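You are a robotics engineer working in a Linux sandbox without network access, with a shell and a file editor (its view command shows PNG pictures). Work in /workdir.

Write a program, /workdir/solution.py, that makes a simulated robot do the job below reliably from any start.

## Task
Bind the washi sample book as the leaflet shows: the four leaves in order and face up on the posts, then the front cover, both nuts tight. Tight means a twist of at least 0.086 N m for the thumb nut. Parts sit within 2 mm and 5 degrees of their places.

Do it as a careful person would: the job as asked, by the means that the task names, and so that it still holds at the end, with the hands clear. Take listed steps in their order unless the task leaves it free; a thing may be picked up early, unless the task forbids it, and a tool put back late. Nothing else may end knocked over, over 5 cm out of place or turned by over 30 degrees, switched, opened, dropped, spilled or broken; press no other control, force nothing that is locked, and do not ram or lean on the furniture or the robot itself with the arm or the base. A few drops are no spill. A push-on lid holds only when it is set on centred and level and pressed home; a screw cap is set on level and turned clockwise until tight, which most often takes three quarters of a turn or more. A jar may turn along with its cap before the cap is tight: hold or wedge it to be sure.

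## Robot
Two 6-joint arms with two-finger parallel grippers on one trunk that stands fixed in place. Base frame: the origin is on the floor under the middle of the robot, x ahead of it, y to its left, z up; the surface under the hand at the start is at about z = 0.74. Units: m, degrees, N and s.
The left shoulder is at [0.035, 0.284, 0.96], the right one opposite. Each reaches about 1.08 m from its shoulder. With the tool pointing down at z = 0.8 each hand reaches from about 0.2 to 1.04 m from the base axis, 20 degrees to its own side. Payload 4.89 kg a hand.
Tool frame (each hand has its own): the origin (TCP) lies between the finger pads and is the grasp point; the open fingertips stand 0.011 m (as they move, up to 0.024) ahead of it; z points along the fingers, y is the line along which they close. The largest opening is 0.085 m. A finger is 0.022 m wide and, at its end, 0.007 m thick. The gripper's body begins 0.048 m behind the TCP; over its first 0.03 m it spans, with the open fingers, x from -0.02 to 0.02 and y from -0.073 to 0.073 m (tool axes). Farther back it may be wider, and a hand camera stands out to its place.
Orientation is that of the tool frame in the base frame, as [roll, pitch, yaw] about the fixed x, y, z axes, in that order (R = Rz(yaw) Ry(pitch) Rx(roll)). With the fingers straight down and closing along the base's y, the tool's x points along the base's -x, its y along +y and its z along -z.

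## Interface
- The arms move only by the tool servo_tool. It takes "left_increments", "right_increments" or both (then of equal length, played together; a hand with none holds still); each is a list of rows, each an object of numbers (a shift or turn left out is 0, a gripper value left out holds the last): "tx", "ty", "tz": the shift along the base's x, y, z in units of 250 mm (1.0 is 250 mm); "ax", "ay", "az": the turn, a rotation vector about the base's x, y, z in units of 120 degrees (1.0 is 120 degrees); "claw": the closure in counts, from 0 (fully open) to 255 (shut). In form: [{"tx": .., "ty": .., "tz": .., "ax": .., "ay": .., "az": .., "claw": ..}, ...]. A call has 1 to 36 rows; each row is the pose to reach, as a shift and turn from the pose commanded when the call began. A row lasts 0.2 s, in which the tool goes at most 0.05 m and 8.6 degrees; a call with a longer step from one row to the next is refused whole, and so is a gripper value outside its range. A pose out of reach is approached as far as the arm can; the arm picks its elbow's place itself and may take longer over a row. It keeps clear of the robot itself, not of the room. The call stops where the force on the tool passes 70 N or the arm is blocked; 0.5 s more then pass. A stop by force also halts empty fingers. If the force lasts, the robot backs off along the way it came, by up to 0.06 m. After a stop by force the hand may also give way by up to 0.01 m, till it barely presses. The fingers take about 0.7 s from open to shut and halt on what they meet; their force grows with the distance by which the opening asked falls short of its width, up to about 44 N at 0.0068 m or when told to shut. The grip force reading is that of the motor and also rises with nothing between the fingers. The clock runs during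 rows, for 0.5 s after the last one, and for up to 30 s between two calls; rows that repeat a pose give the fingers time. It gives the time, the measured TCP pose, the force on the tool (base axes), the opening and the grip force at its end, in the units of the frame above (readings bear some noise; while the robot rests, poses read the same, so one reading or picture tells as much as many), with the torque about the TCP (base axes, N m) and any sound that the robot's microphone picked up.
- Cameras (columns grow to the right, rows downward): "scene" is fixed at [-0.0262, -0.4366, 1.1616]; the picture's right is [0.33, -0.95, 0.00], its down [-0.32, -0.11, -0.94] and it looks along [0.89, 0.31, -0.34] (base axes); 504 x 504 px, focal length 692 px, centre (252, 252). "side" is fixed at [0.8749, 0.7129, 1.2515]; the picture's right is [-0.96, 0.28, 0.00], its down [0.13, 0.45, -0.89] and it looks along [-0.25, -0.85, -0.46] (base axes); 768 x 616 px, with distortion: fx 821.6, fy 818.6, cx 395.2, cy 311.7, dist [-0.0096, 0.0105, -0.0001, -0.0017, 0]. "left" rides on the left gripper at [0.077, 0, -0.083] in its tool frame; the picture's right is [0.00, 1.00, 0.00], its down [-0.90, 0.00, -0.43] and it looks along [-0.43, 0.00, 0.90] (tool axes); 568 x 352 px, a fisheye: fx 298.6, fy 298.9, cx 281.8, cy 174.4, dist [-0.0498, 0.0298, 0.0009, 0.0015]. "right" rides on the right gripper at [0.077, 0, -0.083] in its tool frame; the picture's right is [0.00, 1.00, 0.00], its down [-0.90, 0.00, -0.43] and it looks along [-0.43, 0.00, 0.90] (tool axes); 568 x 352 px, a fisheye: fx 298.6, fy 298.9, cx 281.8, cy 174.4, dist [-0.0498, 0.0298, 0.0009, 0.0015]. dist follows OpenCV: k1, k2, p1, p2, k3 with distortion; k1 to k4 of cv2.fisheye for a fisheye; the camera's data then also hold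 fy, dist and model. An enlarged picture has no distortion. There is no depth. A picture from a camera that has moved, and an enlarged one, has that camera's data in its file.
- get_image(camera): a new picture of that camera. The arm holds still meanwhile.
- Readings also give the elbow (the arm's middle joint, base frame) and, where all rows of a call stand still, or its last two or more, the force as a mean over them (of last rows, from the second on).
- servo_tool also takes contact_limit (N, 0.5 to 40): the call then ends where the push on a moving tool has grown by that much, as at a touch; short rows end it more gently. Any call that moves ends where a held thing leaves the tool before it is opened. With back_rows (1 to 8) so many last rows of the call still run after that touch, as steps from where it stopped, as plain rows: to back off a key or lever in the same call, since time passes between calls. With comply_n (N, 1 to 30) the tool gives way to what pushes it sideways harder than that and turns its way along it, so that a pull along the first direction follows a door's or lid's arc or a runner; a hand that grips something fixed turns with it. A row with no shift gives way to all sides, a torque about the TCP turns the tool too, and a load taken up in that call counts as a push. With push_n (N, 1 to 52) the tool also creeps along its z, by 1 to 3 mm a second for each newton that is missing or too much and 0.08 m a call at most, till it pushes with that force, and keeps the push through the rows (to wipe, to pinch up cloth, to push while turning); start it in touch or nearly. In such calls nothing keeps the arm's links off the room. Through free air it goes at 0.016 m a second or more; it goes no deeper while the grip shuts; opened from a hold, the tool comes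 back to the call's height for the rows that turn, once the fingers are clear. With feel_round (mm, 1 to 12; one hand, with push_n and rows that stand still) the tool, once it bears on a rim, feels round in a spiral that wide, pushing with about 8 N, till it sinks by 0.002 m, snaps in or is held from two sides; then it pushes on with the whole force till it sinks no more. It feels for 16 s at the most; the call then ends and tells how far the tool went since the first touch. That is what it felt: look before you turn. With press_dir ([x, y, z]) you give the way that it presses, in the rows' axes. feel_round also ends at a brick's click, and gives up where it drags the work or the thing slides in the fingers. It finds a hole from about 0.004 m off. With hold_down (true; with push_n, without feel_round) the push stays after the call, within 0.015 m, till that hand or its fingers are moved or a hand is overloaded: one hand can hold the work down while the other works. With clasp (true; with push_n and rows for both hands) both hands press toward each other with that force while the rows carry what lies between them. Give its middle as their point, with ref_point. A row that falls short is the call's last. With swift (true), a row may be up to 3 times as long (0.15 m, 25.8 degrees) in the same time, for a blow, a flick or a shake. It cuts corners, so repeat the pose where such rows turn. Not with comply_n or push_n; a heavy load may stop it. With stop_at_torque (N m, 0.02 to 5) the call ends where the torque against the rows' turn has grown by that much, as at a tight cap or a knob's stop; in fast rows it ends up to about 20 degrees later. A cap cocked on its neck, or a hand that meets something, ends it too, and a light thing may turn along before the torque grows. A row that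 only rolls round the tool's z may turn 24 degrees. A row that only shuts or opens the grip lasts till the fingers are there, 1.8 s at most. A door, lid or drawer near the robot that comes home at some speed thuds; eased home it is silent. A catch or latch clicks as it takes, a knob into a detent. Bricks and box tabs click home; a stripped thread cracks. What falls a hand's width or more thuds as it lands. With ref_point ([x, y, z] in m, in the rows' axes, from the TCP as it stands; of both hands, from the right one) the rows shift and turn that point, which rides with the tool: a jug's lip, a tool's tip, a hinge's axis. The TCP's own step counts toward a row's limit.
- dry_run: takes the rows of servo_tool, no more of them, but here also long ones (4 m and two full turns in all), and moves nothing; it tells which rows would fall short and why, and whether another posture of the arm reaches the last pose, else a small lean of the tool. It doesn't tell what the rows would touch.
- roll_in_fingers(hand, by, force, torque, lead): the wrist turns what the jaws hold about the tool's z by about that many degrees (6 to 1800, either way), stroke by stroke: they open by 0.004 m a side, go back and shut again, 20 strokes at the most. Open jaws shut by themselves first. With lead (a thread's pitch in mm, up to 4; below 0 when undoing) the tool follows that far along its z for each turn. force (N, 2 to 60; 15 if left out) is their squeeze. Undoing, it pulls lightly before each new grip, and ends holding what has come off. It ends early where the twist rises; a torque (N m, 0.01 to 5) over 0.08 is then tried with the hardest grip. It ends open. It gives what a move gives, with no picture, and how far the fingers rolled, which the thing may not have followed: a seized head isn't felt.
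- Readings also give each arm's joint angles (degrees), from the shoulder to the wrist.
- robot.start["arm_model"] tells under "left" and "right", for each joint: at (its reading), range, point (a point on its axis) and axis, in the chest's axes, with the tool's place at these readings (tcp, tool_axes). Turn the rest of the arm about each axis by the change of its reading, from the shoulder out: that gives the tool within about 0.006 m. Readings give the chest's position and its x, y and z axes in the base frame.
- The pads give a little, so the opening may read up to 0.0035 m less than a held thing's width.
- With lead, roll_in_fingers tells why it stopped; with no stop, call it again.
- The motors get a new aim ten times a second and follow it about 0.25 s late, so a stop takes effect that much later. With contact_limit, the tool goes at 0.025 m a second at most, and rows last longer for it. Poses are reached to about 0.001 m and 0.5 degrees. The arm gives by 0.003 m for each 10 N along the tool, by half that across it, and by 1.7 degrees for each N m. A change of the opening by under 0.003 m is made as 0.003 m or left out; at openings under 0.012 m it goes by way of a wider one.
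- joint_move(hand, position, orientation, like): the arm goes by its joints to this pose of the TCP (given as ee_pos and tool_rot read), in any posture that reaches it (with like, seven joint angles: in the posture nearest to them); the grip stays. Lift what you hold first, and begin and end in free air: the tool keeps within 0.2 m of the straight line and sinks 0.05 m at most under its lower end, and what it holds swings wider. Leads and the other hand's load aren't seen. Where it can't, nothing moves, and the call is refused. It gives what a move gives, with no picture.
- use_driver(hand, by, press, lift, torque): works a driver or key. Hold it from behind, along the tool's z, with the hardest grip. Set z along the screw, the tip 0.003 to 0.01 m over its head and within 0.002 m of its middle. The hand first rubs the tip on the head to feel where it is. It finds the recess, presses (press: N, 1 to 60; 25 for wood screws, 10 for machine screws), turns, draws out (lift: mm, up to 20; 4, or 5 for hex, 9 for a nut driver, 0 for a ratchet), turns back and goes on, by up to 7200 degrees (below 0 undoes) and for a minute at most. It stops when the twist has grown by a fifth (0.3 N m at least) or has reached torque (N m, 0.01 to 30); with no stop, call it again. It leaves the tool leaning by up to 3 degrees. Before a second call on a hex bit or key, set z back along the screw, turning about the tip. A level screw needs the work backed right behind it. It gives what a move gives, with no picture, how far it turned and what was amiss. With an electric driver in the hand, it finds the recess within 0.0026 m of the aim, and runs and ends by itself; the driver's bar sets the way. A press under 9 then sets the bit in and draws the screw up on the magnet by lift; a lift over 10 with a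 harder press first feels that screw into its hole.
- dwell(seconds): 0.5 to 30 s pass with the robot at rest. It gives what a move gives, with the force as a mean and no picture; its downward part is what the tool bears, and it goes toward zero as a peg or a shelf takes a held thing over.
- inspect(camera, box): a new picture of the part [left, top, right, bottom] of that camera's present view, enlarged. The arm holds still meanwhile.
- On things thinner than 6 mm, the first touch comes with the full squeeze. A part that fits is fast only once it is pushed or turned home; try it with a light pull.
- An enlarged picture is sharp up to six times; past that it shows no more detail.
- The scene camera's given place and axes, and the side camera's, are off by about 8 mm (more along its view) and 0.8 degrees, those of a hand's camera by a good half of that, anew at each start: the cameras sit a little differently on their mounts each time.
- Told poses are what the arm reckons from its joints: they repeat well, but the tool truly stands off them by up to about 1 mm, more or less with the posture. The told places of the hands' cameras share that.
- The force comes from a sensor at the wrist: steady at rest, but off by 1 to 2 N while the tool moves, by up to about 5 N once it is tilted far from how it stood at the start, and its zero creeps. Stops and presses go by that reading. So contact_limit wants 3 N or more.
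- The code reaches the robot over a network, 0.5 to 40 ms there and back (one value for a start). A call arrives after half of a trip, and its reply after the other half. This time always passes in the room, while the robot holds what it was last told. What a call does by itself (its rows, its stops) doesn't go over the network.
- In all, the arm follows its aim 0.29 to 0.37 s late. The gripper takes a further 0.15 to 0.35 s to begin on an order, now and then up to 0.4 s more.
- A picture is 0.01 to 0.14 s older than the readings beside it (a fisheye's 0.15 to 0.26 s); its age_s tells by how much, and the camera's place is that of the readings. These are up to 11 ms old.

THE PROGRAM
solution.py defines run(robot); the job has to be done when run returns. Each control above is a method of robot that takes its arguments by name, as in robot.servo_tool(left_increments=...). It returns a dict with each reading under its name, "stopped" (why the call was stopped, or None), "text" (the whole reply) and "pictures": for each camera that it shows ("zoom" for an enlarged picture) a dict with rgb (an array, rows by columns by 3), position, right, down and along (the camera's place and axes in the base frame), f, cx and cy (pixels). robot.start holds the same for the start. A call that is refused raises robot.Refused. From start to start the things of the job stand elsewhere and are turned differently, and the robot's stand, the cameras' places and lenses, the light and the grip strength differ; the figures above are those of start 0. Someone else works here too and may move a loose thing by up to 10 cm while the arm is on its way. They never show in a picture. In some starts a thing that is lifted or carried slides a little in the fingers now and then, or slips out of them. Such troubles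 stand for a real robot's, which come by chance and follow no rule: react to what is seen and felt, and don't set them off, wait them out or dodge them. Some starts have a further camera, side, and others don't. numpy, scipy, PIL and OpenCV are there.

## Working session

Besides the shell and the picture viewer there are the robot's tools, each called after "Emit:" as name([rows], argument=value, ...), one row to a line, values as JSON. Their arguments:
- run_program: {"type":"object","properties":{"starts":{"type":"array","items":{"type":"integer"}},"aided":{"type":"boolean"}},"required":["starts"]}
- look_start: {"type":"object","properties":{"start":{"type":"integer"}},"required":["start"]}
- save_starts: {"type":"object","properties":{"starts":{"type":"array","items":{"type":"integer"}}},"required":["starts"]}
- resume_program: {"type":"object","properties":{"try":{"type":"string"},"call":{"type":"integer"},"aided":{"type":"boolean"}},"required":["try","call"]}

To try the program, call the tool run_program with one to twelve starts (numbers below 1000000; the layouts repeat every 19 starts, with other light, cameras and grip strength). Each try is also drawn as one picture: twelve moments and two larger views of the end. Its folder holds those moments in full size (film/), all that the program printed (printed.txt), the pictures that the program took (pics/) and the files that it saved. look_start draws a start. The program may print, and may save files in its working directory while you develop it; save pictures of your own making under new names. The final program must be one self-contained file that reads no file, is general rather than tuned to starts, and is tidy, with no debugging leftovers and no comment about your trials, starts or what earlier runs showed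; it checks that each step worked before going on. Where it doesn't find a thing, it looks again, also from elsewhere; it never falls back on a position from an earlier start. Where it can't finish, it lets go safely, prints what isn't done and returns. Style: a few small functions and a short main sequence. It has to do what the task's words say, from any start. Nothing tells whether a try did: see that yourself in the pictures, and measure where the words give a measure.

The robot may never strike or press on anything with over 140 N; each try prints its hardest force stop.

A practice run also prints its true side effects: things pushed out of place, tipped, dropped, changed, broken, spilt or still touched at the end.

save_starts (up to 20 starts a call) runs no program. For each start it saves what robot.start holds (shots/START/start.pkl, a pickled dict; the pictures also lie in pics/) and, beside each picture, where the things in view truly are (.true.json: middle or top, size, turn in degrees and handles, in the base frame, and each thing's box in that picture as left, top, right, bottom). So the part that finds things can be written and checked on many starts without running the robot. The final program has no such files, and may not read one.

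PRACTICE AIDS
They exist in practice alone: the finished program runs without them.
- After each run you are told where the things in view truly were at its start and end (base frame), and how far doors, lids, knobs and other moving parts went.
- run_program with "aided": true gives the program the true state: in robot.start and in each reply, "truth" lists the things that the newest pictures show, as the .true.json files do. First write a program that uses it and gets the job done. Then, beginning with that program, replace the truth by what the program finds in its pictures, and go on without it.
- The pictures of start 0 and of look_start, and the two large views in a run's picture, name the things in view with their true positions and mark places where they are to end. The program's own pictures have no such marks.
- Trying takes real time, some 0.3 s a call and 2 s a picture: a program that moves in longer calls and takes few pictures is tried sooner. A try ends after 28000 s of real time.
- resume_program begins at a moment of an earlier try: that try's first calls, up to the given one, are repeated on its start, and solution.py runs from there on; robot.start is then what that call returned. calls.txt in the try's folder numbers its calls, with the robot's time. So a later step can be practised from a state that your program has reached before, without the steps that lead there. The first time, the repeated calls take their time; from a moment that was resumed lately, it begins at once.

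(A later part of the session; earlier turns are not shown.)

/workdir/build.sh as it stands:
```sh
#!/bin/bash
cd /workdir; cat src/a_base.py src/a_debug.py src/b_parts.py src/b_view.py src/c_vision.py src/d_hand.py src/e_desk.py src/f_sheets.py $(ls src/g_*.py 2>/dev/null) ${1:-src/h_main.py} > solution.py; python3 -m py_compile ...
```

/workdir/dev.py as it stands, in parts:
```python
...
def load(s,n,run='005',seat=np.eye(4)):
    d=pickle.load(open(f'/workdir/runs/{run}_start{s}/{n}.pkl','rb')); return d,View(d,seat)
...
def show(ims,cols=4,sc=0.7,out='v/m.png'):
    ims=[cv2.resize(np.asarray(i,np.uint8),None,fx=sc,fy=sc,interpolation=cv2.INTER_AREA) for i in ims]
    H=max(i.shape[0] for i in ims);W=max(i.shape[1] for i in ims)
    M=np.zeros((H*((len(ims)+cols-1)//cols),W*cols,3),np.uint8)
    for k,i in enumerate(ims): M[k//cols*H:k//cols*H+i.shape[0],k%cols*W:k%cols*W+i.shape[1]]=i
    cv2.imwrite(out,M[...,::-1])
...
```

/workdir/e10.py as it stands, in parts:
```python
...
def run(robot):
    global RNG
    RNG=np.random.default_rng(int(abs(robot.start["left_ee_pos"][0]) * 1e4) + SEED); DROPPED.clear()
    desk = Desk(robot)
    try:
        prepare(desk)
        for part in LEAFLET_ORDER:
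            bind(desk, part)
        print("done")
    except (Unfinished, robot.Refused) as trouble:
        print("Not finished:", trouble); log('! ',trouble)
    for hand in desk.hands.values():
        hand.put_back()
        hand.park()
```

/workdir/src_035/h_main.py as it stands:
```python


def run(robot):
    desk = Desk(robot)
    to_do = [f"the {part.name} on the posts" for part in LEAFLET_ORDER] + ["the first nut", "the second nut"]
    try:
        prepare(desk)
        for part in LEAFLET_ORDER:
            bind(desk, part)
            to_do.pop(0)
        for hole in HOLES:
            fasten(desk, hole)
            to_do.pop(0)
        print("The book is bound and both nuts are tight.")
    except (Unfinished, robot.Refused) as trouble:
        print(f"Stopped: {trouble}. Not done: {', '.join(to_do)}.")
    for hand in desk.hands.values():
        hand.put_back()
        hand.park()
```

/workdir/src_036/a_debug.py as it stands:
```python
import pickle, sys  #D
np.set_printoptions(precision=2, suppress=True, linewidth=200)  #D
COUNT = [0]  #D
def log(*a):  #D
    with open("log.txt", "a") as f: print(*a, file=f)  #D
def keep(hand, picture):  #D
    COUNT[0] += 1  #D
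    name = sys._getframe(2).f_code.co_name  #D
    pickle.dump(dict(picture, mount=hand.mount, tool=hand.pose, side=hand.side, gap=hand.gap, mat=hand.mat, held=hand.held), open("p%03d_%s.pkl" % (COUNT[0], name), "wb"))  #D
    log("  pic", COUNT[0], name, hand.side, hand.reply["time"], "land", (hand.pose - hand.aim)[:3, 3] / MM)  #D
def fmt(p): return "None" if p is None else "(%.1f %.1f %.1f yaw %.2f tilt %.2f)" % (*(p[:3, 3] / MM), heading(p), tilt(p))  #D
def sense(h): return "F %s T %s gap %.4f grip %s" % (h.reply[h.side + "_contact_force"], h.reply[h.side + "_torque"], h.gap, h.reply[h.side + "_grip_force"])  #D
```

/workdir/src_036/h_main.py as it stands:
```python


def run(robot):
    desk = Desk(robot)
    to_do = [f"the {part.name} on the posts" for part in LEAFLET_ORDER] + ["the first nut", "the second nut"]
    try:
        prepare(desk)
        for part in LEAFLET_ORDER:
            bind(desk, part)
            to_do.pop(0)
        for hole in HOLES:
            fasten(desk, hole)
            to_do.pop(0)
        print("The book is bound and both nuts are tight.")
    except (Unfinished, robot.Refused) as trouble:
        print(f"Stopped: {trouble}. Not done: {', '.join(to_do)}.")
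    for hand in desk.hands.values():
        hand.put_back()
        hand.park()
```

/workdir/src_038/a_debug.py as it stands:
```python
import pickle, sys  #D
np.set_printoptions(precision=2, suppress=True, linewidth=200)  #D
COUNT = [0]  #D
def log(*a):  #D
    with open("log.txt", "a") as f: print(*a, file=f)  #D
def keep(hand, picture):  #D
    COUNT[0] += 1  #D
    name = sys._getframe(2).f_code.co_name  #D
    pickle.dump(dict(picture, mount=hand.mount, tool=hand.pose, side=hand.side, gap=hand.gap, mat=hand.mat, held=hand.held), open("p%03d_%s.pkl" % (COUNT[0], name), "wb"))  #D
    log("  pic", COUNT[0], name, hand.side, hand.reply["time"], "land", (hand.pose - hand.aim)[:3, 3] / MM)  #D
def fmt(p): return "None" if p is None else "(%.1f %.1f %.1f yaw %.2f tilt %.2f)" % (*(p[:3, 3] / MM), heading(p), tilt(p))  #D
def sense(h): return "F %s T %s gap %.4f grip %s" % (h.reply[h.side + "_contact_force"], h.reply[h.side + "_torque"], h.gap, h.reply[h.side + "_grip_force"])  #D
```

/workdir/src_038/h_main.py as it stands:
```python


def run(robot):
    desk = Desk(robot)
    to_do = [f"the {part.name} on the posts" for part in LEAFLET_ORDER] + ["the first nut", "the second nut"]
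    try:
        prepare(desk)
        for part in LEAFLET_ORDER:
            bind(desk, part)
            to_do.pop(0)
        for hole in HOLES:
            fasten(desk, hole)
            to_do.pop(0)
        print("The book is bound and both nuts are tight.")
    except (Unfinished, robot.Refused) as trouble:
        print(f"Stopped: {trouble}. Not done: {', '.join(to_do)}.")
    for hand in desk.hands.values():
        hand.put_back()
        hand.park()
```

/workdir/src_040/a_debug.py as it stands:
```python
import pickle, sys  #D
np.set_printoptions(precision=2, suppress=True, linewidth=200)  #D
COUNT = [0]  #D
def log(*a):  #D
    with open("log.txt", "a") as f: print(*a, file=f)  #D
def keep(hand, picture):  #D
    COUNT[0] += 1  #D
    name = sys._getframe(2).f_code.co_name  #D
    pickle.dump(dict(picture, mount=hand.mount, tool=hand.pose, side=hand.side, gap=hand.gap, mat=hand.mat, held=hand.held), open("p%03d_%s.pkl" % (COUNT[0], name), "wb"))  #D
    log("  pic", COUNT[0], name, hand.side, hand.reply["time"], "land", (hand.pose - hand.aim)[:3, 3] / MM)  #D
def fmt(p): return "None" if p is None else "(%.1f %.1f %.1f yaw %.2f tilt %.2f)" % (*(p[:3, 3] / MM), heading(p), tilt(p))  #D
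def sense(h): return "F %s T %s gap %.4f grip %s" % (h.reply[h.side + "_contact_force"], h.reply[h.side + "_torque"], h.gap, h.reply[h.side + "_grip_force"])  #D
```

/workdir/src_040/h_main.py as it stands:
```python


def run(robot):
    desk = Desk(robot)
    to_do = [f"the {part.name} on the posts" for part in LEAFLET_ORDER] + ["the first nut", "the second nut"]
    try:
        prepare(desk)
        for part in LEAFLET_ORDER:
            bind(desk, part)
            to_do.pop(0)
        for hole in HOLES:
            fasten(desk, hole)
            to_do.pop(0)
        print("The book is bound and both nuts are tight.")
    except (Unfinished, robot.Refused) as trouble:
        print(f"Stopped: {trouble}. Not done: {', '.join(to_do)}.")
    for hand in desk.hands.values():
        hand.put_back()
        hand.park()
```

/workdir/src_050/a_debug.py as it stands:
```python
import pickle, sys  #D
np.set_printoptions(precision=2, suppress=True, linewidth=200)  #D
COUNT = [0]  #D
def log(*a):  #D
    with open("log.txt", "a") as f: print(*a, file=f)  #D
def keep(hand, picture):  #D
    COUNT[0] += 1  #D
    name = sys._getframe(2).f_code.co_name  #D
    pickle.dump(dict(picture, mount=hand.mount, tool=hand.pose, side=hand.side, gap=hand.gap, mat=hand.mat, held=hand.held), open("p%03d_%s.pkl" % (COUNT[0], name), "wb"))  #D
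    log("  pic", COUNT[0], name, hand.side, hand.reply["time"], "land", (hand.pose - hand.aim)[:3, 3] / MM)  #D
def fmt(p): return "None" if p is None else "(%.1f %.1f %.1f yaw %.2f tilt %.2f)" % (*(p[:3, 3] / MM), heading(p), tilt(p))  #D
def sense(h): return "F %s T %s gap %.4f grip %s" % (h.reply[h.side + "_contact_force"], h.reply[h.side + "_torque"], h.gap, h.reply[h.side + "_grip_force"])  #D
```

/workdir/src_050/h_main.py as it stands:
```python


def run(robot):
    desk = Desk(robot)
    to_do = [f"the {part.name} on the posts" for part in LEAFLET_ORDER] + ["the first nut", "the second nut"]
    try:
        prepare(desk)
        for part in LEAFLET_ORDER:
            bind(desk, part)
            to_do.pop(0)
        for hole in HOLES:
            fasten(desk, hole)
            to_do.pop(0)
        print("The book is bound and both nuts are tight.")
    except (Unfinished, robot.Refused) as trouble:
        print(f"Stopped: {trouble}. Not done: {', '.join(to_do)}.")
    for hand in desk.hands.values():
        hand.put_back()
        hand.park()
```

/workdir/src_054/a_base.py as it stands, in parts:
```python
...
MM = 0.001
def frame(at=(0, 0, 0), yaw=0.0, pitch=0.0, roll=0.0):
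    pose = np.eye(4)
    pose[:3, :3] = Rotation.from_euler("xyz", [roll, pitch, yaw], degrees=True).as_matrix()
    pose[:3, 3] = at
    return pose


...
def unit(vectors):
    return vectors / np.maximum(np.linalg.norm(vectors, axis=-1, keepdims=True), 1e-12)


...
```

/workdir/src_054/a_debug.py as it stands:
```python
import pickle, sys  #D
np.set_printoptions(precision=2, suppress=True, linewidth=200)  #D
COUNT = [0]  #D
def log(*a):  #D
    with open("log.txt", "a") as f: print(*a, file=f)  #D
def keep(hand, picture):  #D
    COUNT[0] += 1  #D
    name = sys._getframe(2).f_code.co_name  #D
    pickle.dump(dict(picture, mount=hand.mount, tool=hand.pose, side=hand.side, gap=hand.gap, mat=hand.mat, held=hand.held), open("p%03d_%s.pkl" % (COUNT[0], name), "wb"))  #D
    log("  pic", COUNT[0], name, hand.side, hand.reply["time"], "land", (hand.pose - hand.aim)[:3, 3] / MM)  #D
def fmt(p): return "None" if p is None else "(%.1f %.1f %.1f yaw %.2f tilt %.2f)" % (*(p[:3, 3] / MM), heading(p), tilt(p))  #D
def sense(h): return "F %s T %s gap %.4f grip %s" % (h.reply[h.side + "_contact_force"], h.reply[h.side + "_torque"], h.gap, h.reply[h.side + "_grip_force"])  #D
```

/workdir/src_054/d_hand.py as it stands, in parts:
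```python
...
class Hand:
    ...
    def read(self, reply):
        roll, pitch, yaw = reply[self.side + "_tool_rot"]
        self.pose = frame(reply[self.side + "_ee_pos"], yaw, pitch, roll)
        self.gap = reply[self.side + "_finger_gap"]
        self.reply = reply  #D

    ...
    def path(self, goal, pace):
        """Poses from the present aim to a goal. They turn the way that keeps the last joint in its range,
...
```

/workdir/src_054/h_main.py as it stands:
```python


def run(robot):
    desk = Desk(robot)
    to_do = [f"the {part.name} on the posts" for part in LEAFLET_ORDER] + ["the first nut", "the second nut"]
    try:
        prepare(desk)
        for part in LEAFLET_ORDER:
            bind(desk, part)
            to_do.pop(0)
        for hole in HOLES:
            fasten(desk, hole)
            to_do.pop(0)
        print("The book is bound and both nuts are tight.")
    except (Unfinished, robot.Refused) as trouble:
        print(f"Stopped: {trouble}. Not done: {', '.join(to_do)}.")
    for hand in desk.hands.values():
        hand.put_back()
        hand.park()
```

```bash
cd /workdir && cat > e11.py <<'E'
_sight=sight_post
def sight_post(desk,hand,hole):
    tip=_sight(desk,hand,hole)
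    if tip is None or tuple(hole) in SPOILT: return tip
    SPOILT.add(tuple(hole))
    off=unit(RNG.normal(size=2))*RNG.uniform(0.9,2.4)
    log('! OFF(%.1f,%.1f)'%tuple(off))
    return tip@frame((*(off*MM),0))
exec(open('/workdir/src/h_main.py').read().replace('def run(','def run0('))
def run(robot):
    global RNG,SPOILT
    RNG,SPOILT=np.random.default_rng(int(abs(robot.start["left_ee_pos"][0]) * 1e4)),set()
    run0(robot)
E
./build.sh e11.py
```

```text
1256 solution.py
```

Emit:
run_program(starts=[105,104,96,84,63,8])

```text
start 105: the program ran to its end; ended at 789 s after 392 calls; force stops 0; side effects: none; picture: runs/057_start105/film.png
truly, at the start (base frame, m): back cover middle [0.678, 0.005, 0.758], turned 7.0 degrees; blue sample leaf middle [0.819, 0.149, 0.763], turned -133.0 degrees; green sample leaf middle [0.578, -0.217, 0.763], turned -138.0 degrees; yellow sample leaf middle [0.884, 0.086, 0.763], turned -137.0 degrees; pink sample leaf middle [0.755, 0.212, 0.763], turned -132.0 degrees; front cover middle [0.517, -0.157, 0.763], turned -133.0 degrees; thumb nut middle [0.484, -0.061, 0.753], turned -135.0 degrees; thumb nut middle [0.439, -0.108, 0.753], turned -135.0 degrees; sample book leaflet middle [0.761, -0.279, 0.873], turned -136.0 degrees; short leaf rest middle [0.549, -0.188, 0.755], turned -135.0 degrees; long leaf rest middle [0.822, 0.146, 0.755], turned -135.0 degrees; black work mat middle [0.643, 0.021, 0.744], turned -135.0 degrees; till plug middle [0.841, -0.743, 0.926], turned 45.0 degrees; outlet box middle [0.841, -0.743, 0.912], turned 45.0 degrees
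truly, at the end (base frame, m): back cover middle [0.688, 0.003, 0.758], turned 7.0 degrees; blue sample leaf middle [0.687, 0.004, 0.752], turned 7.0 degrees; green sample leaf middle [0.687, 0.003, 0.754], turned 7.0 degrees; yellow sample leaf middle [0.688, 0.003, 0.756], turned 7.0 degrees; pink sample leaf middle [0.688, 0.003, 0.758], turned 7.0 degrees; front cover middle [0.688, 0.006, 0.76], turned 7.0 degrees; thumb nut middle [0.641, 0.017, 0.767], turned 105.0 degrees; thumb nut middle [0.73, 0.029, 0.767], turned 180.0 degrees; short leaf rest middle [0.549, -0.188, 0.755], turned -135.0 degrees; sample book leaflet middle [0.761, -0.279, 0.873], turned -136.0 degrees
The book is bound and both nuts are tight.

start 104: the program ran to its end; ended at 1053 s after 544 calls; force stops 0; side effects: none; picture: runs/057_start104/film.png
truly, at the start (base frame, m): back cover middle [0.639, -0.011, 0.758], turned -134.0 degrees; blue sample leaf middle [0.803, 0.129, 0.763], turned -132.0 degrees; green sample leaf middle [0.565, -0.239, 0.763], turned -137.0 degrees; yellow sample leaf middle [0.868, 0.067, 0.763], turned -136.0 degrees; pink sample leaf middle [0.738, 0.192, 0.763], turned -131.0 degrees; front cover middle [0.503, -0.179, 0.763], turned -132.0 degrees; thumb nut middle [0.47, -0.084, 0.753], turned -134.0 degrees; thumb nut middle [0.425, -0.131, 0.753], turned -134.0 degrees; short leaf rest middle [0.536, -0.211, 0.755], turned -134.0 degrees; sample book leaflet middle [0.9, -0.188, 0.873], turned -129.0 degrees; black work mat middle [0.628, 0.0, 0.744], turned -134.0 degrees; long leaf rest middle [0.806, 0.127, 0.755], turned -134.0 degrees
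truly, at the end (base frame, m): back cover middle [0.651, -0.012, 0.758], turned -132.0 degrees; blue sample leaf middle [0.652, -0.011, 0.752], turned -131.0 degrees; green sample leaf middle [0.653, -0.012, 0.754], turned -131.0 degrees; yellow sample leaf middle [0.652, -0.011, 0.756], turned -131.0 degrees; pink sample leaf middle [0.653, -0.012, 0.758], turned -131.0 degrees; front cover middle [0.655, -0.014, 0.76], turned -131.0 degrees; thumb nut middle [0.696, 0.009, 0.767], turned 160.0 degrees; thumb nut middle [0.637, -0.059, 0.767], turned 119.0 degrees; short leaf rest middle [0.538, -0.21, 0.755], turned -134.0 degrees
The book is bound and both nuts are tight.

start 96: the program ran to its end; ended at 715 s after 360 calls; force stops 0; side effects: none; picture: runs/057_start96/film.png
truly, at the start (base frame, m): back cover middle [0.682, 0.044, 0.758], turned -109.0 degrees; blue sample leaf middle [0.857, 0.178, 0.763], turned -133.0 degrees; green sample leaf middle [0.612, -0.186, 0.763], turned -138.0 degrees; yellow sample leaf middle [0.92, 0.114, 0.763], turned -137.0 degrees; pink sample leaf middle [0.793, 0.241, 0.763], turned -132.0 degrees; front cover middle [0.552, -0.125, 0.763], turned -133.0 degrees; thumb nut middle [0.502, -0.029, 0.753], turned -131.0 degrees; thumb nut middle [0.459, -0.086, 0.753], turned -31.0 degrees; sample book leaflet middle [0.832, -0.239, 0.873], turned -135.0 degrees; short leaf rest middle [0.583, -0.157, 0.755], turned -135.0 degrees; black work mat middle [0.679, 0.051, 0.744], turned -135.0 degrees; long leaf rest middle [0.86, 0.175, 0.755], turned -135.0 degrees
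truly, at the end (base frame, m): back cover middle [0.697, 0.033, 0.758], turned -115.0 degrees; blue sample leaf middle [0.698, 0.033, 0.752], turned -115.0 degrees; green sample leaf middle [0.696, 0.032, 0.754], turned -114.0 degrees; yellow sample leaf middle [0.697, 0.033, 0.756], turned -115.0 degrees; pink sample leaf middle [0.697, 0.033, 0.758], turned -115.0 degrees; front cover middle [0.701, 0.031, 0.76], turned -115.0 degrees; thumb nut middle [0.696, -0.016, 0.767], turned -130.0 degrees; thumb nut middle [0.734, 0.065, 0.767], turned -11.0 degrees; short leaf rest middle [0.584, -0.158, 0.755], turned -135.0 degrees
The book is bound and both nuts are tight.

start 84: the program ran to its end; ended at 734 s after 386 calls; force stops 0; side effects: none; picture: runs/057_start84/film.png
truly, at the start (base frame, m): back cover middle [0.672, 0.024, 0.758], turned -134.0 degrees; blue sample leaf middle [0.836, 0.165, 0.763], turned -132.0 degrees; green sample leaf middle [0.598, -0.203, 0.763], turned -137.0 degrees; yellow sample leaf middle [0.9, 0.102, 0.763], turned -136.0 degrees; pink sample leaf middle [0.771, 0.227, 0.763], turned -131.0 degrees; front cover middle [0.536, -0.144, 0.763], turned -132.0 degrees; thumb nut middle [0.484, -0.041, 0.753], turned 134.0 degrees; thumb nut middle [0.461, -0.076, 0.753], turned 98.0 degrees; short leaf rest middle [0.569, -0.175, 0.755], turned -134.0 degrees; black work mat middle [0.66, 0.035, 0.744], turned -134.0 degrees; long leaf rest middle [0.839, 0.162, 0.755], turned -134.0 degrees; sample book leaflet middle [0.894, -0.165, 0.873], turned -133.0 degrees
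truly, at the end (base frame, m): back cover middle [0.684, 0.031, 0.758], turned -134.0 degrees; blue sample leaf middle [0.683, 0.031, 0.752], turned -134.0 degrees; green sample leaf middle [0.684, 0.03, 0.754], turned -134.0 degrees; yellow sample leaf middle [0.683, 0.031, 0.756], turned -133.0 degrees; pink sample leaf middle [0.683, 0.031, 0.758], turned -133.0 degrees; front cover middle [0.686, 0.029, 0.76], turned -133.0 degrees; thumb nut middle [0.729, 0.049, 0.767], turned 121.0 degrees; thumb nut middle [0.667, -0.016, 0.767], turned -149.0 degrees; short leaf rest middle [0.569, -0.175, 0.755], turned -134.0 degrees
The book is bound and both nuts are tight.

start 63: the program ran to its end; ended at 936 s after 502 calls; force stops 0; side effects: none; picture: runs/057_start63/film.png
truly, at the start (base frame, m): back cover middle [0.661, -0.075, 0.758], turned -154.0 degrees; blue sample leaf middle [0.814, 0.056, 0.763], turned -133.0 degrees; green sample leaf middle [0.57, -0.308, 0.763], turned -138.0 degrees; yellow sample leaf middle [0.878, -0.008, 0.763], turned -137.0 degrees; pink sample leaf middle [0.75, 0.119, 0.763], turned -132.0 degrees; front cover middle [0.509, -0.248, 0.763], turned -133.0 degrees; thumb nut middle [0.46, -0.154, 0.753], turned -83.0 degrees; thumb nut middle [0.431, -0.198, 0.753], turned -135.0 degrees; short leaf rest middle [0.541, -0.279, 0.755], turned -135.0 degrees; sample book leaflet middle [0.836, -0.287, 0.873], turned -135.0 degrees; till plug middle [0.841, -0.813, 0.926], turned 45.0 degrees; black work mat middle [0.636, -0.071, 0.744], turned -135.0 degrees; outlet box middle [0.841, -0.813, 0.912], turned 45.0 degrees
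truly, at the end (base frame, m): back cover middle [0.677, -0.079, 0.758], turned -154.0 degrees; blue sample leaf middle [0.677, -0.079, 0.752], turned -153.0 degrees; green sample leaf middle [0.677, -0.078, 0.754], turned -154.0 degrees; yellow sample leaf middle [0.677, -0.078, 0.756], turned -154.0 degrees; pink sample leaf middle [0.677, -0.078, 0.758], turned -154.0 degrees; front cover middle [0.679, -0.082, 0.76], turned -154.0 degrees; thumb nut middle [0.726, -0.077, 0.767], turned -101.0 degrees; thumb nut middle [0.645, -0.117, 0.767], turned -144.0 degrees; short leaf rest middle [0.542, -0.279, 0.755], turned -135.0 degrees
The book is bound and both nuts are tight.

start 8: the program ran to its end; ended at 780 s after 376 calls; force stops 0; side effects: none; picture: runs/057_start8/film.png
truly, at the start (base frame, m): back cover middle [0.672, 0.024, 0.758], turned -134.0 degrees; blue sample leaf middle [0.836, 0.165, 0.763], turned -132.0 degrees; green sample leaf middle [0.598, -0.203, 0.763], turned -137.0 degrees; yellow sample leaf middle [0.9, 0.102, 0.763], turned -136.0 degrees; pink sample leaf middle [0.771, 0.227, 0.763], turned -131.0 degrees; front cover middle [0.536, -0.144, 0.763], turned -132.0 degrees; thumb nut middle [0.484, -0.041, 0.753], turned 134.0 degrees; thumb nut middle [0.461, -0.076, 0.753], turned 98.0 degrees; short leaf rest middle [0.569, -0.175, 0.755], turned -134.0 degrees; sample book leaflet middle [0.894, -0.165, 0.873], turned -133.0 degrees; long leaf rest middle [0.839, 0.162, 0.755], turned -134.0 degrees; black work mat middle [0.66, 0.035, 0.744], turned -134.0 degrees
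truly, at the end (base frame, m): back cover middle [0.682, 0.027, 0.758], turned -139.0 degrees; blue sample leaf middle [0.682, 0.027, 0.752], turned -139.0 degrees; green sample leaf middle [0.682, 0.027, 0.754], turned -140.0 degrees; yellow sample leaf middle [0.683, 0.028, 0.756], turned -139.0 degrees; pink sample leaf middle [0.682, 0.028, 0.758], turned -140.0 degrees; front cover middle [0.685, 0.024, 0.76], turned -140.0 degrees; thumb nut middle [0.661, -0.018, 0.767], turned -127.0 degrees; thumb nut middle [0.73, 0.041, 0.767], turned 86.0 degrees; short leaf rest middle [0.569, -0.175, 0.755], turned -134.0 degrees
The book is bound and both nuts are tight.
```

```bash
cd /workdir && cat > ss.sh <<'E'
#!/bin/bash
for d in /workdir/runs/$1_*; do ./st.sh $(basename $d) | tr '\n' ' ' | sed -E 's/\| [a-z]+ [lr][0-9]+\/-?[0-9]+@-?[0-9]+/|/g; s/slide\([^)]*\)/sl/g; s/low([2-9]|1[0-9])\.[0-9]/ok/g; s/h\([^)]*\)//g; s/cal[lr]\([^)]*\)//g; s/ +/ /g; s/== [0-9]+_start//'; echo; done
E
chmod +x ss.sh; ./ss.sh 057
```

```text
104 SLIP@87.0 R | ok low0.4 low1.2 low0.0 low0.7 sl SLIP@213.4 ok R ok ok ok | nut ! OFF(0.6,-1.5) sunk-1.01 sunk-0.81 sunk0.09 sunk1.50 ....... 39T 37T 7T seat0.54 R | nut SLIP@591.6 R | nut R TIP0. | nut R TIP90 | nut SLIP@688.4 R | nut R SLIP@720.9 TIP0. | nut SLIP@744.9 R TIP0. | nut R TIP90 | nut R | nut ! OFF(1.7,-1.1) sunk0.25 sunk1.85 ....... 59T 16T 13T seat0.57 R 
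105 SLIP@88.1 R | SLIP@125.5 R | ok ok ok ok ok | nut ! OFF(1.7,1.4) sunk0.00 sunk-0.20 sunk2.00 ....... 42T 26T 36T seat-0.09 R | nut ! OFF(-0.0,2.1) sunk-0.63 sunk-0.23 sunk-0.23 sunk-0.23 sunk2.07 ....... 51T 31T 3T seat0.25 R 
63 SLIP@85.5 R | ok ok ok ok ok | nut ! OFF(-1.7,-1.6) sunk-1.33 sunk-1.03 sunk-1.23 sunk-1.23 sunk-1.03 R | nut R TIP90 | nut SLIP@379.6 R | nut sunk1.49 ....... 32T 18T 18T seat0.54 R | nut ! OFF(-1.7,0.2) sunk-1.30 sunk-1.10 sunk-1.30 sunk-1.20 sunk-1.10 R | nut sunk-0.22 sunk1.37 ....... 43T 24T 31T seat0.71 R 
8 low0.4 ok ok ok SLIP@199.1 R | ok ok | nut ! OFF(1.6,0.1) sunk1.12 . 284T ..... 38T 25T 8T seat0.74 R | nut ! OFF(1.2,0.2) sunk1.55 ....... 45T 21T 20T seat0.76 R 
84 low0.5 SLIP@98.9 R | ok sl ok ok ok ok | nut ! OFF(0.5,-0.9) sunk-0.66 sunk-1.06 sunk-1.06 sunk1.54 ....... 37T 28T 2T seat0.46 R | nut ! OFF(1.1,-0.6) sunk1.51 ....... 60T 12T 12T seat0.47 R 
96 ok ok ok ok ok | nut ! OFF(-1.0,0.7) sunk-0.64 sunk1.96 ....... 62T 9T 9T seat1.42 R | nut ! OFF(-0.2,1.5) sunk-0.92 sunk-0.92 sunk-0.92 sunk-1.02 sunk1.68 ....... 54T 12T 4T seat0.64 R 
```

```bash
cd /workdir && awk '/nutgrip/{f=1} f' runs/055_start96/log.txt | head -14 | cut -c1-170; grep -B8 -m1 nutgrip runs/055_start96/log.txt | cut -c1-170; python3 - <<'E'
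exec(open('dev.py').read())
import re
ims=[];n=0;S=[]
for f in sorted(glob.glob('runs/0[345]*/log.txt')):
    Ls=open(f).read().split('\n')
    i=next((i for i,l in enumerate(Ls) if 'stands_upright' in l),None)
    if i is None or not any('calib' in l for l in Ls[:i]): continue
    n+=1; sh=[]
    for l in Ls[i+1:i+4]:
        if not l.startswith('  nut ('): break
        sh.append(np.array(l.split('[')[-1].rstrip(']').split(),float).min())
    S.append(max(sh))
    if len(sh)>1:
        print(f,sh)
        g=glob.glob(os.path.dirname(f)+'/p%03d_*.pkl'%int(Ls[i].split()[1]))
        d=pickle.load(open(g[0],'rb')); ims.append(cv2.resize(np.asarray(d['rgb']),(300,300)))
print(n,np.sort(S)[:12])
show(ims,5,1)
E
```

```text
nutgrip 140 18 0 cost 0.00
  pic 29 stands_upright left 236.2 land [-0.17 -0.44  0.4 ]
  nut (459.4 -86.6 758.8 yaw 140.24 tilt 0.00) -> (461.9 -86.2 759.6 yaw 140.24 tilt 1.03) [0.29 0.09]
  nut (459.4 -86.6 764.8 yaw 140.24 tilt 0.00) -> (458.9 -83.2 765.5 yaw 140.13 tilt 0.52) [0.35 0.06]
  nut (459.4 -86.6 752.8 yaw 140.24 tilt 0.00) -> (457.6 -84.5 753.2 yaw 140.51 tilt 1.30) [0.17 0.47]
TIP left (459.4 -86.6 758.8 yaw 0.00 tilt 0.00) 0.71
gripped nut -3.7 F [-2.4, -1.4, 1.5] T [0.04, -0.33, 0.14] gap 0.0143 grip 0.1
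RECOVER
  pic 30 check_book left 250.4 land [-0.54  0.15 -0.2 ]
  measure front cover (686.0 43.0 761.6 yaw -108.73 tilt 0.00) [1.   0.81 1.   1.   0.83 0.67] like 0.86 True
  post [ 0.5 -0.2  0. ] margin 2.11
  post [ 0.45 -0.55  0.  ] margin 1.59
  book (686.2 43.0 751.1 yaw -108.57 tilt 0.00) -> (686.5 42.6 750.6 yaw -108.69 tilt 0.00)
  pic 31 look_down left 254.0 land [-0.79 -0.1  -0.22]
lowered 7.1 F [-0.6, -0.4, 0.1] T [0.07, -0.05, -0.02] gap 0.0500 grip 17.9
  pic 27 see_bound left 227.5 land [-0.53  0.23 -0.14]
  measure front cover (685.4 42.7 762.5 yaw -108.66 tilt 0.00) [1.   0.29 1.   1.   0.58 0.67] like 0.87 True
on stack? (0.5 -0.6 0.7 yaw -0.09 tilt 0.00)
spot thumb nut [('(458.4 -85.6 758.3 yaw 45.00 tilt 0.00)', 0.91), ('(502.2 -29.0 758.3 yaw 45.00 tilt 0.00)', 0.91), ('(845.2 161.2 758.3 yaw 45.00 tilt 0.00)', 0.55), (
  pic 28 look_down left 233.6 land [ 0.21 -0.11 -0.02]
  grooves 0.03
  below ['(459.4 -86.6 758.8 yaw 0.00 tilt 0.00)'] None
nutgrip 140 18 0 cost 0.00
runs/055_start96/log.txt [np.float64(0.09), np.float64(0.06), np.float64(0.17)]
104 [0.17 0.9  0.9  0.9  0.9  0.9  0.92 0.92 0.92 0.92 0.92 0.92]
```

View /workdir/v/m.png

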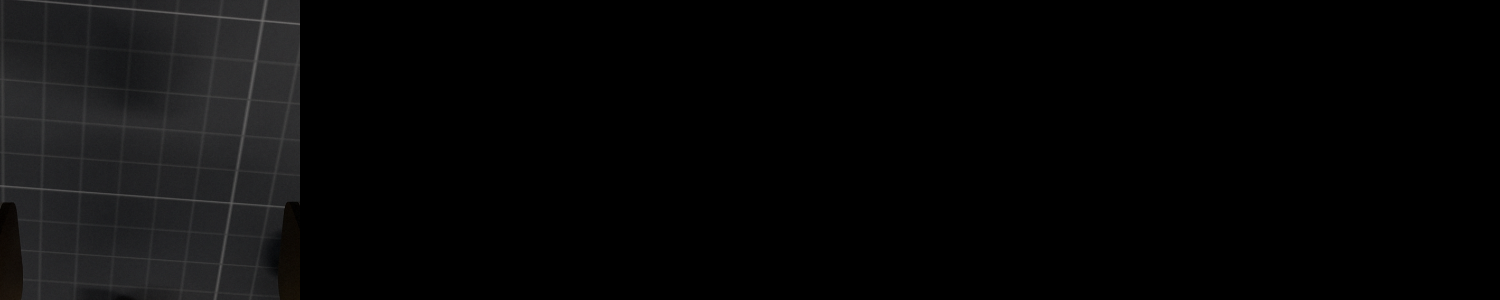

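```bash
cd /workdir && ./build.sh && cp -r src src_058
```

```text
1262 solution.py
```

Emit:
run_program(starts=[109,110,111,112,113,114,115,116,117,118,119,120])

```text
start 109: the program ran to its end; ended at 644 s after 344 calls; force stops 0; side effects: none; picture: runs/058_start109/film.png
truly, at the start (base frame, m): back cover middle [0.723, 0.067, 0.758], turned -8.0 degrees; blue sample leaf middle [0.885, 0.197, 0.763], turned -133.0 degrees; green sample leaf middle [0.641, -0.167, 0.763], turned -138.0 degrees; yellow sample leaf middle [0.948, 0.134, 0.763], turned -137.0 degrees; pink sample leaf middle [0.821, 0.261, 0.763], turned -132.0 degrees; front cover middle [0.58, -0.106, 0.763], turned -133.0 degrees; thumb nut middle [0.564, -0.008, 0.753], turned 49.0 degrees; thumb nut middle [0.522, -0.035, 0.753], turned -150.0 degrees; short leaf rest middle [0.612, -0.138, 0.755], turned -135.0 degrees; black work mat middle [0.707, 0.071, 0.744], turned -135.0 degrees; long leaf rest middle [0.887, 0.194, 0.755], turned -135.0 degrees
truly, at the end (base frame, m): back cover middle [0.731, 0.062, 0.758], turned -5.0 degrees; blue sample leaf middle [0.731, 0.062, 0.752], turned -4.0 degrees; green sample leaf middle [0.731, 0.062, 0.754], turned -4.0 degrees; yellow sample leaf middle [0.731, 0.062, 0.756], turned -5.0 degrees; pink sample leaf middle [0.731, 0.062, 0.758], turned -5.0 degrees; front cover middle [0.731, 0.066, 0.76], turned -4.0 degrees; thumb nut middle [0.778, 0.078, 0.767], turned 155.0 degrees; thumb nut middle [0.688, 0.086, 0.767], turned -29.0 degrees; short leaf rest middle [0.612, -0.138, 0.755], turned -135.0 degrees
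The book is bound and both nuts are tight.

start 110: the program ran to its end; ended at 739 s after 374 calls; force stops 0; side effects: none; picture: runs/058_start110/film.png
truly, at the start (base frame, m): back cover middle [0.655, 0.007, 0.758], turned -135.0 degrees; blue sample leaf middle [0.82, 0.145, 0.763], turned -133.0 degrees; green sample leaf middle [0.578, -0.219, 0.763], turned -138.0 degrees; yellow sample leaf middle [0.884, 0.082, 0.763], turned -137.0 degrees; pink sample leaf middle [0.756, 0.209, 0.763], turned -132.0 degrees; front cover middle [0.517, -0.159, 0.763], turned -133.0 degrees; thumb nut middle [0.484, -0.064, 0.753], turned -135.0 degrees; thumb nut middle [0.46, -0.111, 0.753], turned -136.0 degrees; short leaf rest middle [0.549, -0.191, 0.755], turned -135.0 degrees; long leaf rest middle [0.823, 0.143, 0.755], turned -135.0 degrees; black work mat middle [0.643, 0.018, 0.744], turned -135.0 degrees; sample book leaflet middle [0.917, -0.172, 0.873], turned -129.0 degrees
truly, at the end (base frame, m): back cover middle [0.676, 0.005, 0.758], turned -148.0 degrees; blue sample leaf middle [0.676, 0.004, 0.752], turned -148.0 degrees; green sample leaf middle [0.677, 0.005, 0.754], turned -149.0 degrees; yellow sample leaf middle [0.676, 0.004, 0.756], turned -148.0 degrees; pink sample leaf middle [0.676, 0.005, 0.758], turned -148.0 degrees; front cover middle [0.678, 0.001, 0.76], turned -147.0 degrees; thumb nut middle [0.725, 0.012, 0.767], turned -167.0 degrees; thumb nut middle [0.649, -0.036, 0.767], turned 138.0 degrees; short leaf rest middle [0.549, -0.191, 0.755], turned -135.0 degrees
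The book is bound and both nuts are tight.

start 111: the program ran to its end; ended at 688 s after 346 calls; force stops 0; side effects: none; picture: runs/058_start111/film.png
truly, at the start (base frame, m): back cover middle [0.665, -0.064, 0.758], turned 58.0 degrees; blue sample leaf middle [0.814, 0.056, 0.763], turned -133.0 degrees; green sample leaf middle [0.57, -0.308, 0.763], turned -138.0 degrees; yellow sample leaf middle [0.878, -0.008, 0.763], turned -137.0 degrees; pink sample leaf middle [0.75, 0.119, 0.763], turned -132.0 degrees; front cover middle [0.509, -0.247, 0.763], turned -133.0 degrees; thumb nut middle [0.477, -0.152, 0.753], turned -135.0 degrees; thumb nut middle [0.442, -0.166, 0.753], turned -90.0 degrees; black work mat middle [0.636, -0.071, 0.744], turned -135.0 degrees; short leaf rest middle [0.541, -0.279, 0.755], turned -135.0 degrees; sample book leaflet middle [0.912, -0.257, 0.873], turned -144.0 degrees; long leaf rest middle [0.817, 0.053, 0.755], turned -135.0 degrees
truly, at the end (base frame, m): back cover middle [0.679, -0.056, 0.758], turned 59.0 degrees; blue sample leaf middle [0.68, -0.055, 0.752], turned 59.0 degrees; green sample leaf middle [0.68, -0.055, 0.754], turned 59.0 degrees; yellow sample leaf middle [0.68, -0.056, 0.756], turned 59.0 degrees; pink sample leaf middle [0.68, -0.056, 0.758], turned 59.0 degrees; front cover middle [0.676, -0.054, 0.76], turned 59.0 degrees; thumb nut middle [0.639, -0.084, 0.767], turned 177.0 degrees; thumb nut middle [0.686, -0.007, 0.767], turned -138.0 degrees; short leaf rest middle [0.542, -0.279, 0.755], turned -135.0 degrees
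The book is bound and both nuts are tight.

start 112: the program ran to its end; ended at 735 s after 367 calls; force stops 0; side effects: none; picture: runs/058_start112/film.png
truly, at the start (base frame, m): back cover middle [0.709, 0.031, 0.758], turned -125.0 degrees; blue sample leaf middle [0.849, 0.162, 0.763], turned -133.0 degrees; green sample leaf middle [0.605, -0.202, 0.763], turned -138.0 degrees; yellow sample leaf middle [0.913, 0.098, 0.763], turned -137.0 degrees; pink sample leaf middle [0.785, 0.225, 0.763], turned -132.0 degrees; front cover middle [0.544, -0.142, 0.763], turned -133.0 degrees; thumb nut middle [0.513, -0.046, 0.753], turned -135.0 degrees; thumb nut middle [0.484, -0.094, 0.753], turned -73.0 degrees; short leaf rest middle [0.576, -0.173, 0.755], turned -135.0 degrees; sample book leaflet middle [0.898, -0.157, 0.873], turned -133.0 degrees; black work mat middle [0.672, 0.035, 0.744], turned -135.0 degrees; long leaf rest middle [0.852, 0.159, 0.755], turned -135.0 degrees
truly, at the end (base frame, m): back cover middle [0.714, 0.033, 0.758], turned -128.0 degrees; blue sample leaf middle [0.714, 0.033, 0.752], turned -128.0 degrees; green sample leaf middle [0.714, 0.033, 0.754], turned -128.0 degrees; yellow sample leaf middle [0.714, 0.033, 0.756], turned -128.0 degrees; pink sample leaf middle [0.714, 0.033, 0.758], turned -128.0 degrees; front cover middle [0.717, 0.03, 0.76], turned -128.0 degrees; thumb nut middle [0.702, -0.015, 0.767], turned -20.0 degrees; thumb nut middle [0.757, 0.056, 0.767], turned -69.0 degrees; short leaf rest middle [0.577, -0.173, 0.755], turned -135.0 degrees
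The book is bound and both nuts are tight.

start 113: the program ran to its end; ended at 799 s after 399 calls; force stops 0; side effects: none; picture: runs/058_start113/film.png
truly, at the start (base frame, m): back cover middle [0.686, -0.029, 0.758], turned 16.0 degrees; blue sample leaf middle [0.849, 0.091, 0.763], turned -133.0 degrees; green sample leaf middle [0.605, -0.273, 0.763], turned -138.0 degrees; yellow sample leaf middle [0.913, 0.027, 0.763], turned -137.0 degrees; pink sample leaf middle [0.785, 0.155, 0.763], turned -132.0 degrees; front cover middle [0.544, -0.212, 0.763], turned -133.0 degrees; thumb nut middle [0.513, -0.117, 0.753], turned -135.0 degrees; thumb nut middle [0.473, -0.131, 0.753], turned -115.0 degrees; black work mat middle [0.672, -0.035, 0.744], turned -135.0 degrees; short leaf rest middle [0.576, -0.244, 0.755], turned -135.0 degrees; long leaf rest middle [0.852, 0.088, 0.755], turned -135.0 degrees; sample book leaflet middle [0.903, -0.261, 0.873], turned -126.0 degrees
truly, at the end (base frame, m): back cover middle [0.7, -0.024, 0.758], turned 12.0 degrees; blue sample leaf middle [0.7, -0.024, 0.752], turned 12.0 degrees; green sample leaf middle [0.7, -0.024, 0.754], turned 12.0 degrees; yellow sample leaf middle [0.7, -0.024, 0.756], turned 12.0 degrees; pink sample leaf middle [0.7, -0.024, 0.758], turned 12.0 degrees; front cover middle [0.7, -0.02, 0.76], turned 12.0 degrees; thumb nut middle [0.74, 0.005, 0.767], turned 70.0 degrees; thumb nut middle [0.652, -0.014, 0.767], turned 148.0 degrees; short leaf rest middle [0.577, -0.244, 0.755], turned -135.0 degrees
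The book is bound and both nuts are tight.

start 114: the program ran to its end; ended at 853 s after 407 calls; force stops 0; side effects: none; picture: runs/058_start114/film.png
truly, at the start (base frame, m): back cover middle [0.761, -0.013, 0.758], turned 112.0 degrees; blue sample leaf middle [0.883, 0.059, 0.763], turned -134.0 degrees; green sample leaf middle [0.633, -0.3, 0.763], turned -139.0 degrees; yellow sample leaf middle [0.946, -0.005, 0.763], turned -138.0 degrees; pink sample leaf middle [0.821, 0.124, 0.763], turned -133.0 degrees; front cover middle [0.573, -0.239, 0.763], turned -134.0 degrees; thumb nut middle [0.543, -0.143, 0.753], turned -136.0 degrees; thumb nut middle [0.496, -0.188, 0.753], turned -136.0 degrees; short leaf rest middle [0.604, -0.271, 0.755], turned -136.0 degrees; sample book leaflet middle [0.846, -0.359, 0.873], turned -131.0 degrees; black work mat middle [0.704, -0.064, 0.744], turned -136.0 degrees
truly, at the end (base frame, m): back cover middle [0.763, -0.017, 0.758], turned 116.0 degrees; blue sample leaf middle [0.763, -0.018, 0.752], turned 115.0 degrees; green sample leaf middle [0.764, -0.017, 0.754], turned 116.0 degrees; yellow sample leaf middle [0.764, -0.018, 0.756], turned 116.0 degrees; pink sample leaf middle [0.764, -0.018, 0.758], turned 116.0 degrees; front cover middle [0.76, -0.02, 0.76], turned 116.0 degrees; thumb nut middle [0.765, -0.067, 0.767], turned 102.0 degrees; thumb nut middle [0.726, 0.015, 0.767], turned 22.0 degrees; short leaf rest middle [0.605, -0.271, 0.755], turned -136.0 degrees
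The book is bound and both nuts are tight.

start 115: the program ran to its end; ended at 747 s after 391 calls; force stops 0; side effects: none; picture: runs/058_start115/film.png
truly, at the start (base frame, m): back cover middle [0.682, 0.044, 0.758], turned -109.0 degrees; blue sample leaf middle [0.857, 0.178, 0.763], turned -133.0 degrees; green sample leaf middle [0.612, -0.186, 0.763], turned -138.0 degrees; yellow sample leaf middle [0.92, 0.114, 0.763], turned -137.0 degrees; pink sample leaf middle [0.793, 0.241, 0.763], turned -132.0 degrees; front cover middle [0.552, -0.125, 0.763], turned -133.0 degrees; thumb nut middle [0.502, -0.029, 0.753], turned -131.0 degrees; thumb nut middle [0.459, -0.086, 0.753], turned -31.0 degrees; sample book leaflet middle [0.832, -0.239, 0.873], turned -135.0 degrees; short leaf rest middle [0.583, -0.157, 0.755], turned -135.0 degrees; black work mat middle [0.679, 0.051, 0.744], turned -135.0 degrees; long leaf rest middle [0.86, 0.175, 0.755], turned -135.0 degrees
truly, at the end (base frame, m): back cover middle [0.689, 0.025, 0.758], turned -111.0 degrees; blue sample leaf middle [0.689, 0.025, 0.752], turned -111.0 degrees; green sample leaf middle [0.689, 0.025, 0.754], turned -112.0 degrees; yellow sample leaf middle [0.689, 0.025, 0.756], turned -111.0 degrees; pink sample leaf middle [0.689, 0.025, 0.758], turned -111.0 degrees; front cover middle [0.692, 0.024, 0.76], turned -111.0 degrees; thumb nut middle [0.724, 0.06, 0.767], turned -120.0 degrees; thumb nut middle [0.692, -0.024, 0.767], turned -14.0 degrees; short leaf rest middle [0.584, -0.158, 0.755], turned -135.0 degrees
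The book is bound and both nuts are tight.

start 116: the program ran to its end; ended at 883 s after 433 calls; force stops 0; side effects: none; picture: runs/058_start116/film.png
truly, at the start (base frame, m): back cover middle [0.646, 0.006, 0.758], turned -7.0 degrees; blue sample leaf middle [0.814, 0.126, 0.763], turned -133.0 degrees; green sample leaf middle [0.57, -0.238, 0.763], turned -138.0 degrees; yellow sample leaf middle [0.878, 0.063, 0.763], turned -137.0 degrees; pink sample leaf middle [0.75, 0.19, 0.763], turned -132.0 degrees; front cover middle [0.509, -0.177, 0.763], turned -133.0 degrees; thumb nut middle [0.478, -0.065, 0.753], turned 26.0 degrees; thumb nut middle [0.448, -0.105, 0.753], turned 162.0 degrees; short leaf rest middle [0.541, -0.209, 0.755], turned -135.0 degrees; long leaf rest middle [0.817, 0.124, 0.755], turned -135.0 degrees; black work mat middle [0.636, 0.0, 0.744], turned -135.0 degrees; sample book leaflet middle [0.841, -0.241, 0.873], turned -138.0 degrees
truly, at the end (base frame, m): back cover middle [0.653, -0.003, 0.758], turned -6.0 degrees; blue sample leaf middle [0.652, -0.003, 0.752], turned -6.0 degrees; green sample leaf middle [0.652, -0.003, 0.754], turned -5.0 degrees; yellow sample leaf middle [0.652, -0.003, 0.756], turned -5.0 degrees; pink sample leaf middle [0.652, -0.003, 0.758], turned -5.0 degrees; front cover middle [0.654, 0.001, 0.76], turned -5.0 degrees; thumb nut middle [0.61, 0.021, 0.767], turned -34.0 degrees; thumb nut middle [0.699, 0.012, 0.767], turned 84.0 degrees; short leaf rest middle [0.541, -0.209, 0.755], turned -135.0 degrees
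The book is bound and both nuts are tight.

start 117: the program ran to its end; ended at 757 s after 361 calls; force stops 0; side effects: none; picture: runs/058_start117/film.png
truly, at the start (base frame, m): back cover middle [0.763, -0.043, 0.758], turned 167.0 degrees; blue sample leaf middle [0.885, 0.056, 0.763], turned -133.0 degrees; green sample leaf middle [0.641, -0.308, 0.763], turned -138.0 degrees; yellow sample leaf middle [0.948, -0.008, 0.763], turned -137.0 degrees; pink sample leaf middle [0.821, 0.119, 0.763], turned -132.0 degrees; front cover middle [0.58, -0.248, 0.763], turned -133.0 degrees; thumb nut middle [0.526, -0.17, 0.753], turned -83.0 degrees; thumb nut middle [0.499, -0.221, 0.753], turned 133.0 degrees; short leaf rest middle [0.612, -0.279, 0.755], turned -135.0 degrees; black work mat middle [0.707, -0.071, 0.744], turned -135.0 degrees; long leaf rest middle [0.887, 0.053, 0.755], turned -135.0 degrees
truly, at the end (base frame, m): back cover middle [0.772, -0.033, 0.758], turned 172.0 degrees; blue sample leaf middle [0.772, -0.033, 0.752], turned 172.0 degrees; green sample leaf middle [0.772, -0.033, 0.754], turned 172.0 degrees; yellow sample leaf middle [0.772, -0.033, 0.756], turned 172.0 degrees; pink sample leaf middle [0.772, -0.033, 0.758], turned 173.0 degrees; front cover middle [0.771, -0.037, 0.76], turned 172.0 degrees; thumb nut middle [0.813, -0.059, 0.767], turned 159.0 degrees; thumb nut middle [0.724, -0.047, 0.767], turned 18.0 degrees; short leaf rest middle [0.612, -0.279, 0.755], turned -135.0 degrees
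The book is bound and both nuts are tight.

start 118: the program ran to its end; ended at 873 s after 436 calls; force stops 0; side effects: none; picture: runs/058_start118/film.png
truly, at the start (base frame, m): back cover middle [0.738, 0.021, 0.758], turned -4.0 degrees; blue sample leaf middle [0.889, 0.151, 0.763], turned -133.0 degrees; green sample leaf middle [0.646, -0.214, 0.763], turned -138.0 degrees; yellow sample leaf middle [0.953, 0.088, 0.763], turned -137.0 degrees; pink sample leaf middle [0.825, 0.214, 0.763], turned -132.0 degrees; front cover middle [0.585, -0.153, 0.763], turned -133.0 degrees; thumb nut middle [0.559, -0.032, 0.753], turned 105.0 degrees; thumb nut middle [0.507, -0.104, 0.753], turned -135.0 degrees; short leaf rest middle [0.617, -0.185, 0.755], turned -135.0 degrees; black work mat middle [0.712, 0.024, 0.744], turned -135.0 degrees
truly, at the end (base frame, m): back cover middle [0.75, 0.014, 0.758], turned 1.0 degrees; blue sample leaf middle [0.75, 0.015, 0.752], turned 0.0 degrees; green sample leaf middle [0.75, 0.014, 0.754], turned 0.0 degrees; yellow sample leaf middle [0.749, 0.015, 0.756], turned 0.0 degrees; pink sample leaf middle [0.749, 0.015, 0.758], turned 0.0 degrees; front cover middle [0.749, 0.018, 0.76], turned 0.0 degrees; thumb nut middle [0.705, 0.034, 0.767], turned -127.0 degrees; thumb nut middle [0.795, 0.035, 0.767], turned -7.0 degrees; short leaf rest middle [0.617, -0.185, 0.755], turned -135.0 degrees
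The book is bound and both nuts are tight.

start 119: the program ran to its end; ended at 805 s after 415 calls; force stops 0; side effects: none; picture: runs/058_start119/film.png
truly, at the start (base frame, m): back cover middle [0.683, 0.024, 0.758], turned -135.0 degrees; blue sample leaf middle [0.849, 0.162, 0.763], turned -133.0 degrees; green sample leaf middle [0.605, -0.202, 0.763], turned -138.0 degrees; yellow sample leaf middle [0.913, 0.098, 0.763], turned -137.0 degrees; pink sample leaf middle [0.785, 0.225, 0.763], turned -132.0 degrees; front cover middle [0.544, -0.142, 0.763], turned -133.0 degrees; thumb nut middle [0.513, -0.02, 0.753], turned 43.0 degrees; thumb nut middle [0.467, -0.092, 0.753], turned -135.0 degrees; short leaf rest middle [0.576, -0.173, 0.755], turned -135.0 degrees; sample book leaflet middle [0.85, -0.244, 0.873], turned -136.0 degrees; black work mat middle [0.672, 0.035, 0.744], turned -135.0 degrees
truly, at the end (base frame, m): back cover middle [0.692, 0.021, 0.758], turned -135.0 degrees; blue sample leaf middle [0.692, 0.021, 0.752], turned -136.0 degrees; green sample leaf middle [0.692, 0.021, 0.754], turned -135.0 degrees; yellow sample leaf middle [0.692, 0.021, 0.756], turned -135.0 degrees; pink sample leaf middle [0.692, 0.021, 0.758], turned -135.0 degrees; front cover middle [0.695, 0.018, 0.76], turned -135.0 degrees; thumb nut middle [0.738, 0.038, 0.767], turned 24.0 degrees; thumb nut middle [0.674, -0.025, 0.767], turned -155.0 degrees; short leaf rest middle [0.577, -0.173, 0.755], turned -135.0 degrees
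The book is bound and both nuts are tight.

start 120: the program ran to its end; ended at 673 s after 357 calls; force stops 0; side effects: none; picture: runs/058_start120/film.png
truly, at the start (base frame, m): back cover middle [0.661, -0.075, 0.758], turned -154.0 degrees; blue sample leaf middle [0.814, 0.056, 0.763], turned -133.0 degrees; green sample leaf middle [0.57, -0.308, 0.763], turned -138.0 degrees; yellow sample leaf middle [0.878, -0.008, 0.763], turned -137.0 degrees; pink sample leaf middle [0.75, 0.119, 0.763], turned -132.0 degrees; front cover middle [0.509, -0.247, 0.763], turned -133.0 degrees; thumb nut middle [0.46, -0.154, 0.753], turned -83.0 degrees; thumb nut middle [0.431, -0.198, 0.753], turned -135.0 degrees; short leaf rest middle [0.541, -0.279, 0.755], turned -135.0 degrees; black work mat middle [0.636, -0.071, 0.744], turned -135.0 degrees; sample book leaflet middle [0.836, -0.287, 0.873], turned -135.0 degrees; long leaf rest middle [0.817, 0.053, 0.755], turned -135.0 degrees
truly, at the end (base frame, m): back cover middle [0.673, -0.072, 0.758], turned -149.0 degrees; blue sample leaf middle [0.673, -0.072, 0.752], turned -149.0 degrees; green sample leaf middle [0.673, -0.072, 0.754], turned -149.0 degrees; yellow sample leaf middle [0.672, -0.072, 0.756], turned -149.0 degrees; pink sample leaf middle [0.672, -0.072, 0.758], turned -149.0 degrees; front cover middle [0.674, -0.076, 0.76], turned -149.0 degrees; thumb nut middle [0.722, -0.066, 0.767], turned -158.0 degrees; thumb nut middle [0.645, -0.112, 0.767], turned 163.0 degrees; short leaf rest middle [0.542, -0.279, 0.755], turned -135.0 degrees
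The book is bound and both nuts are tight.
```

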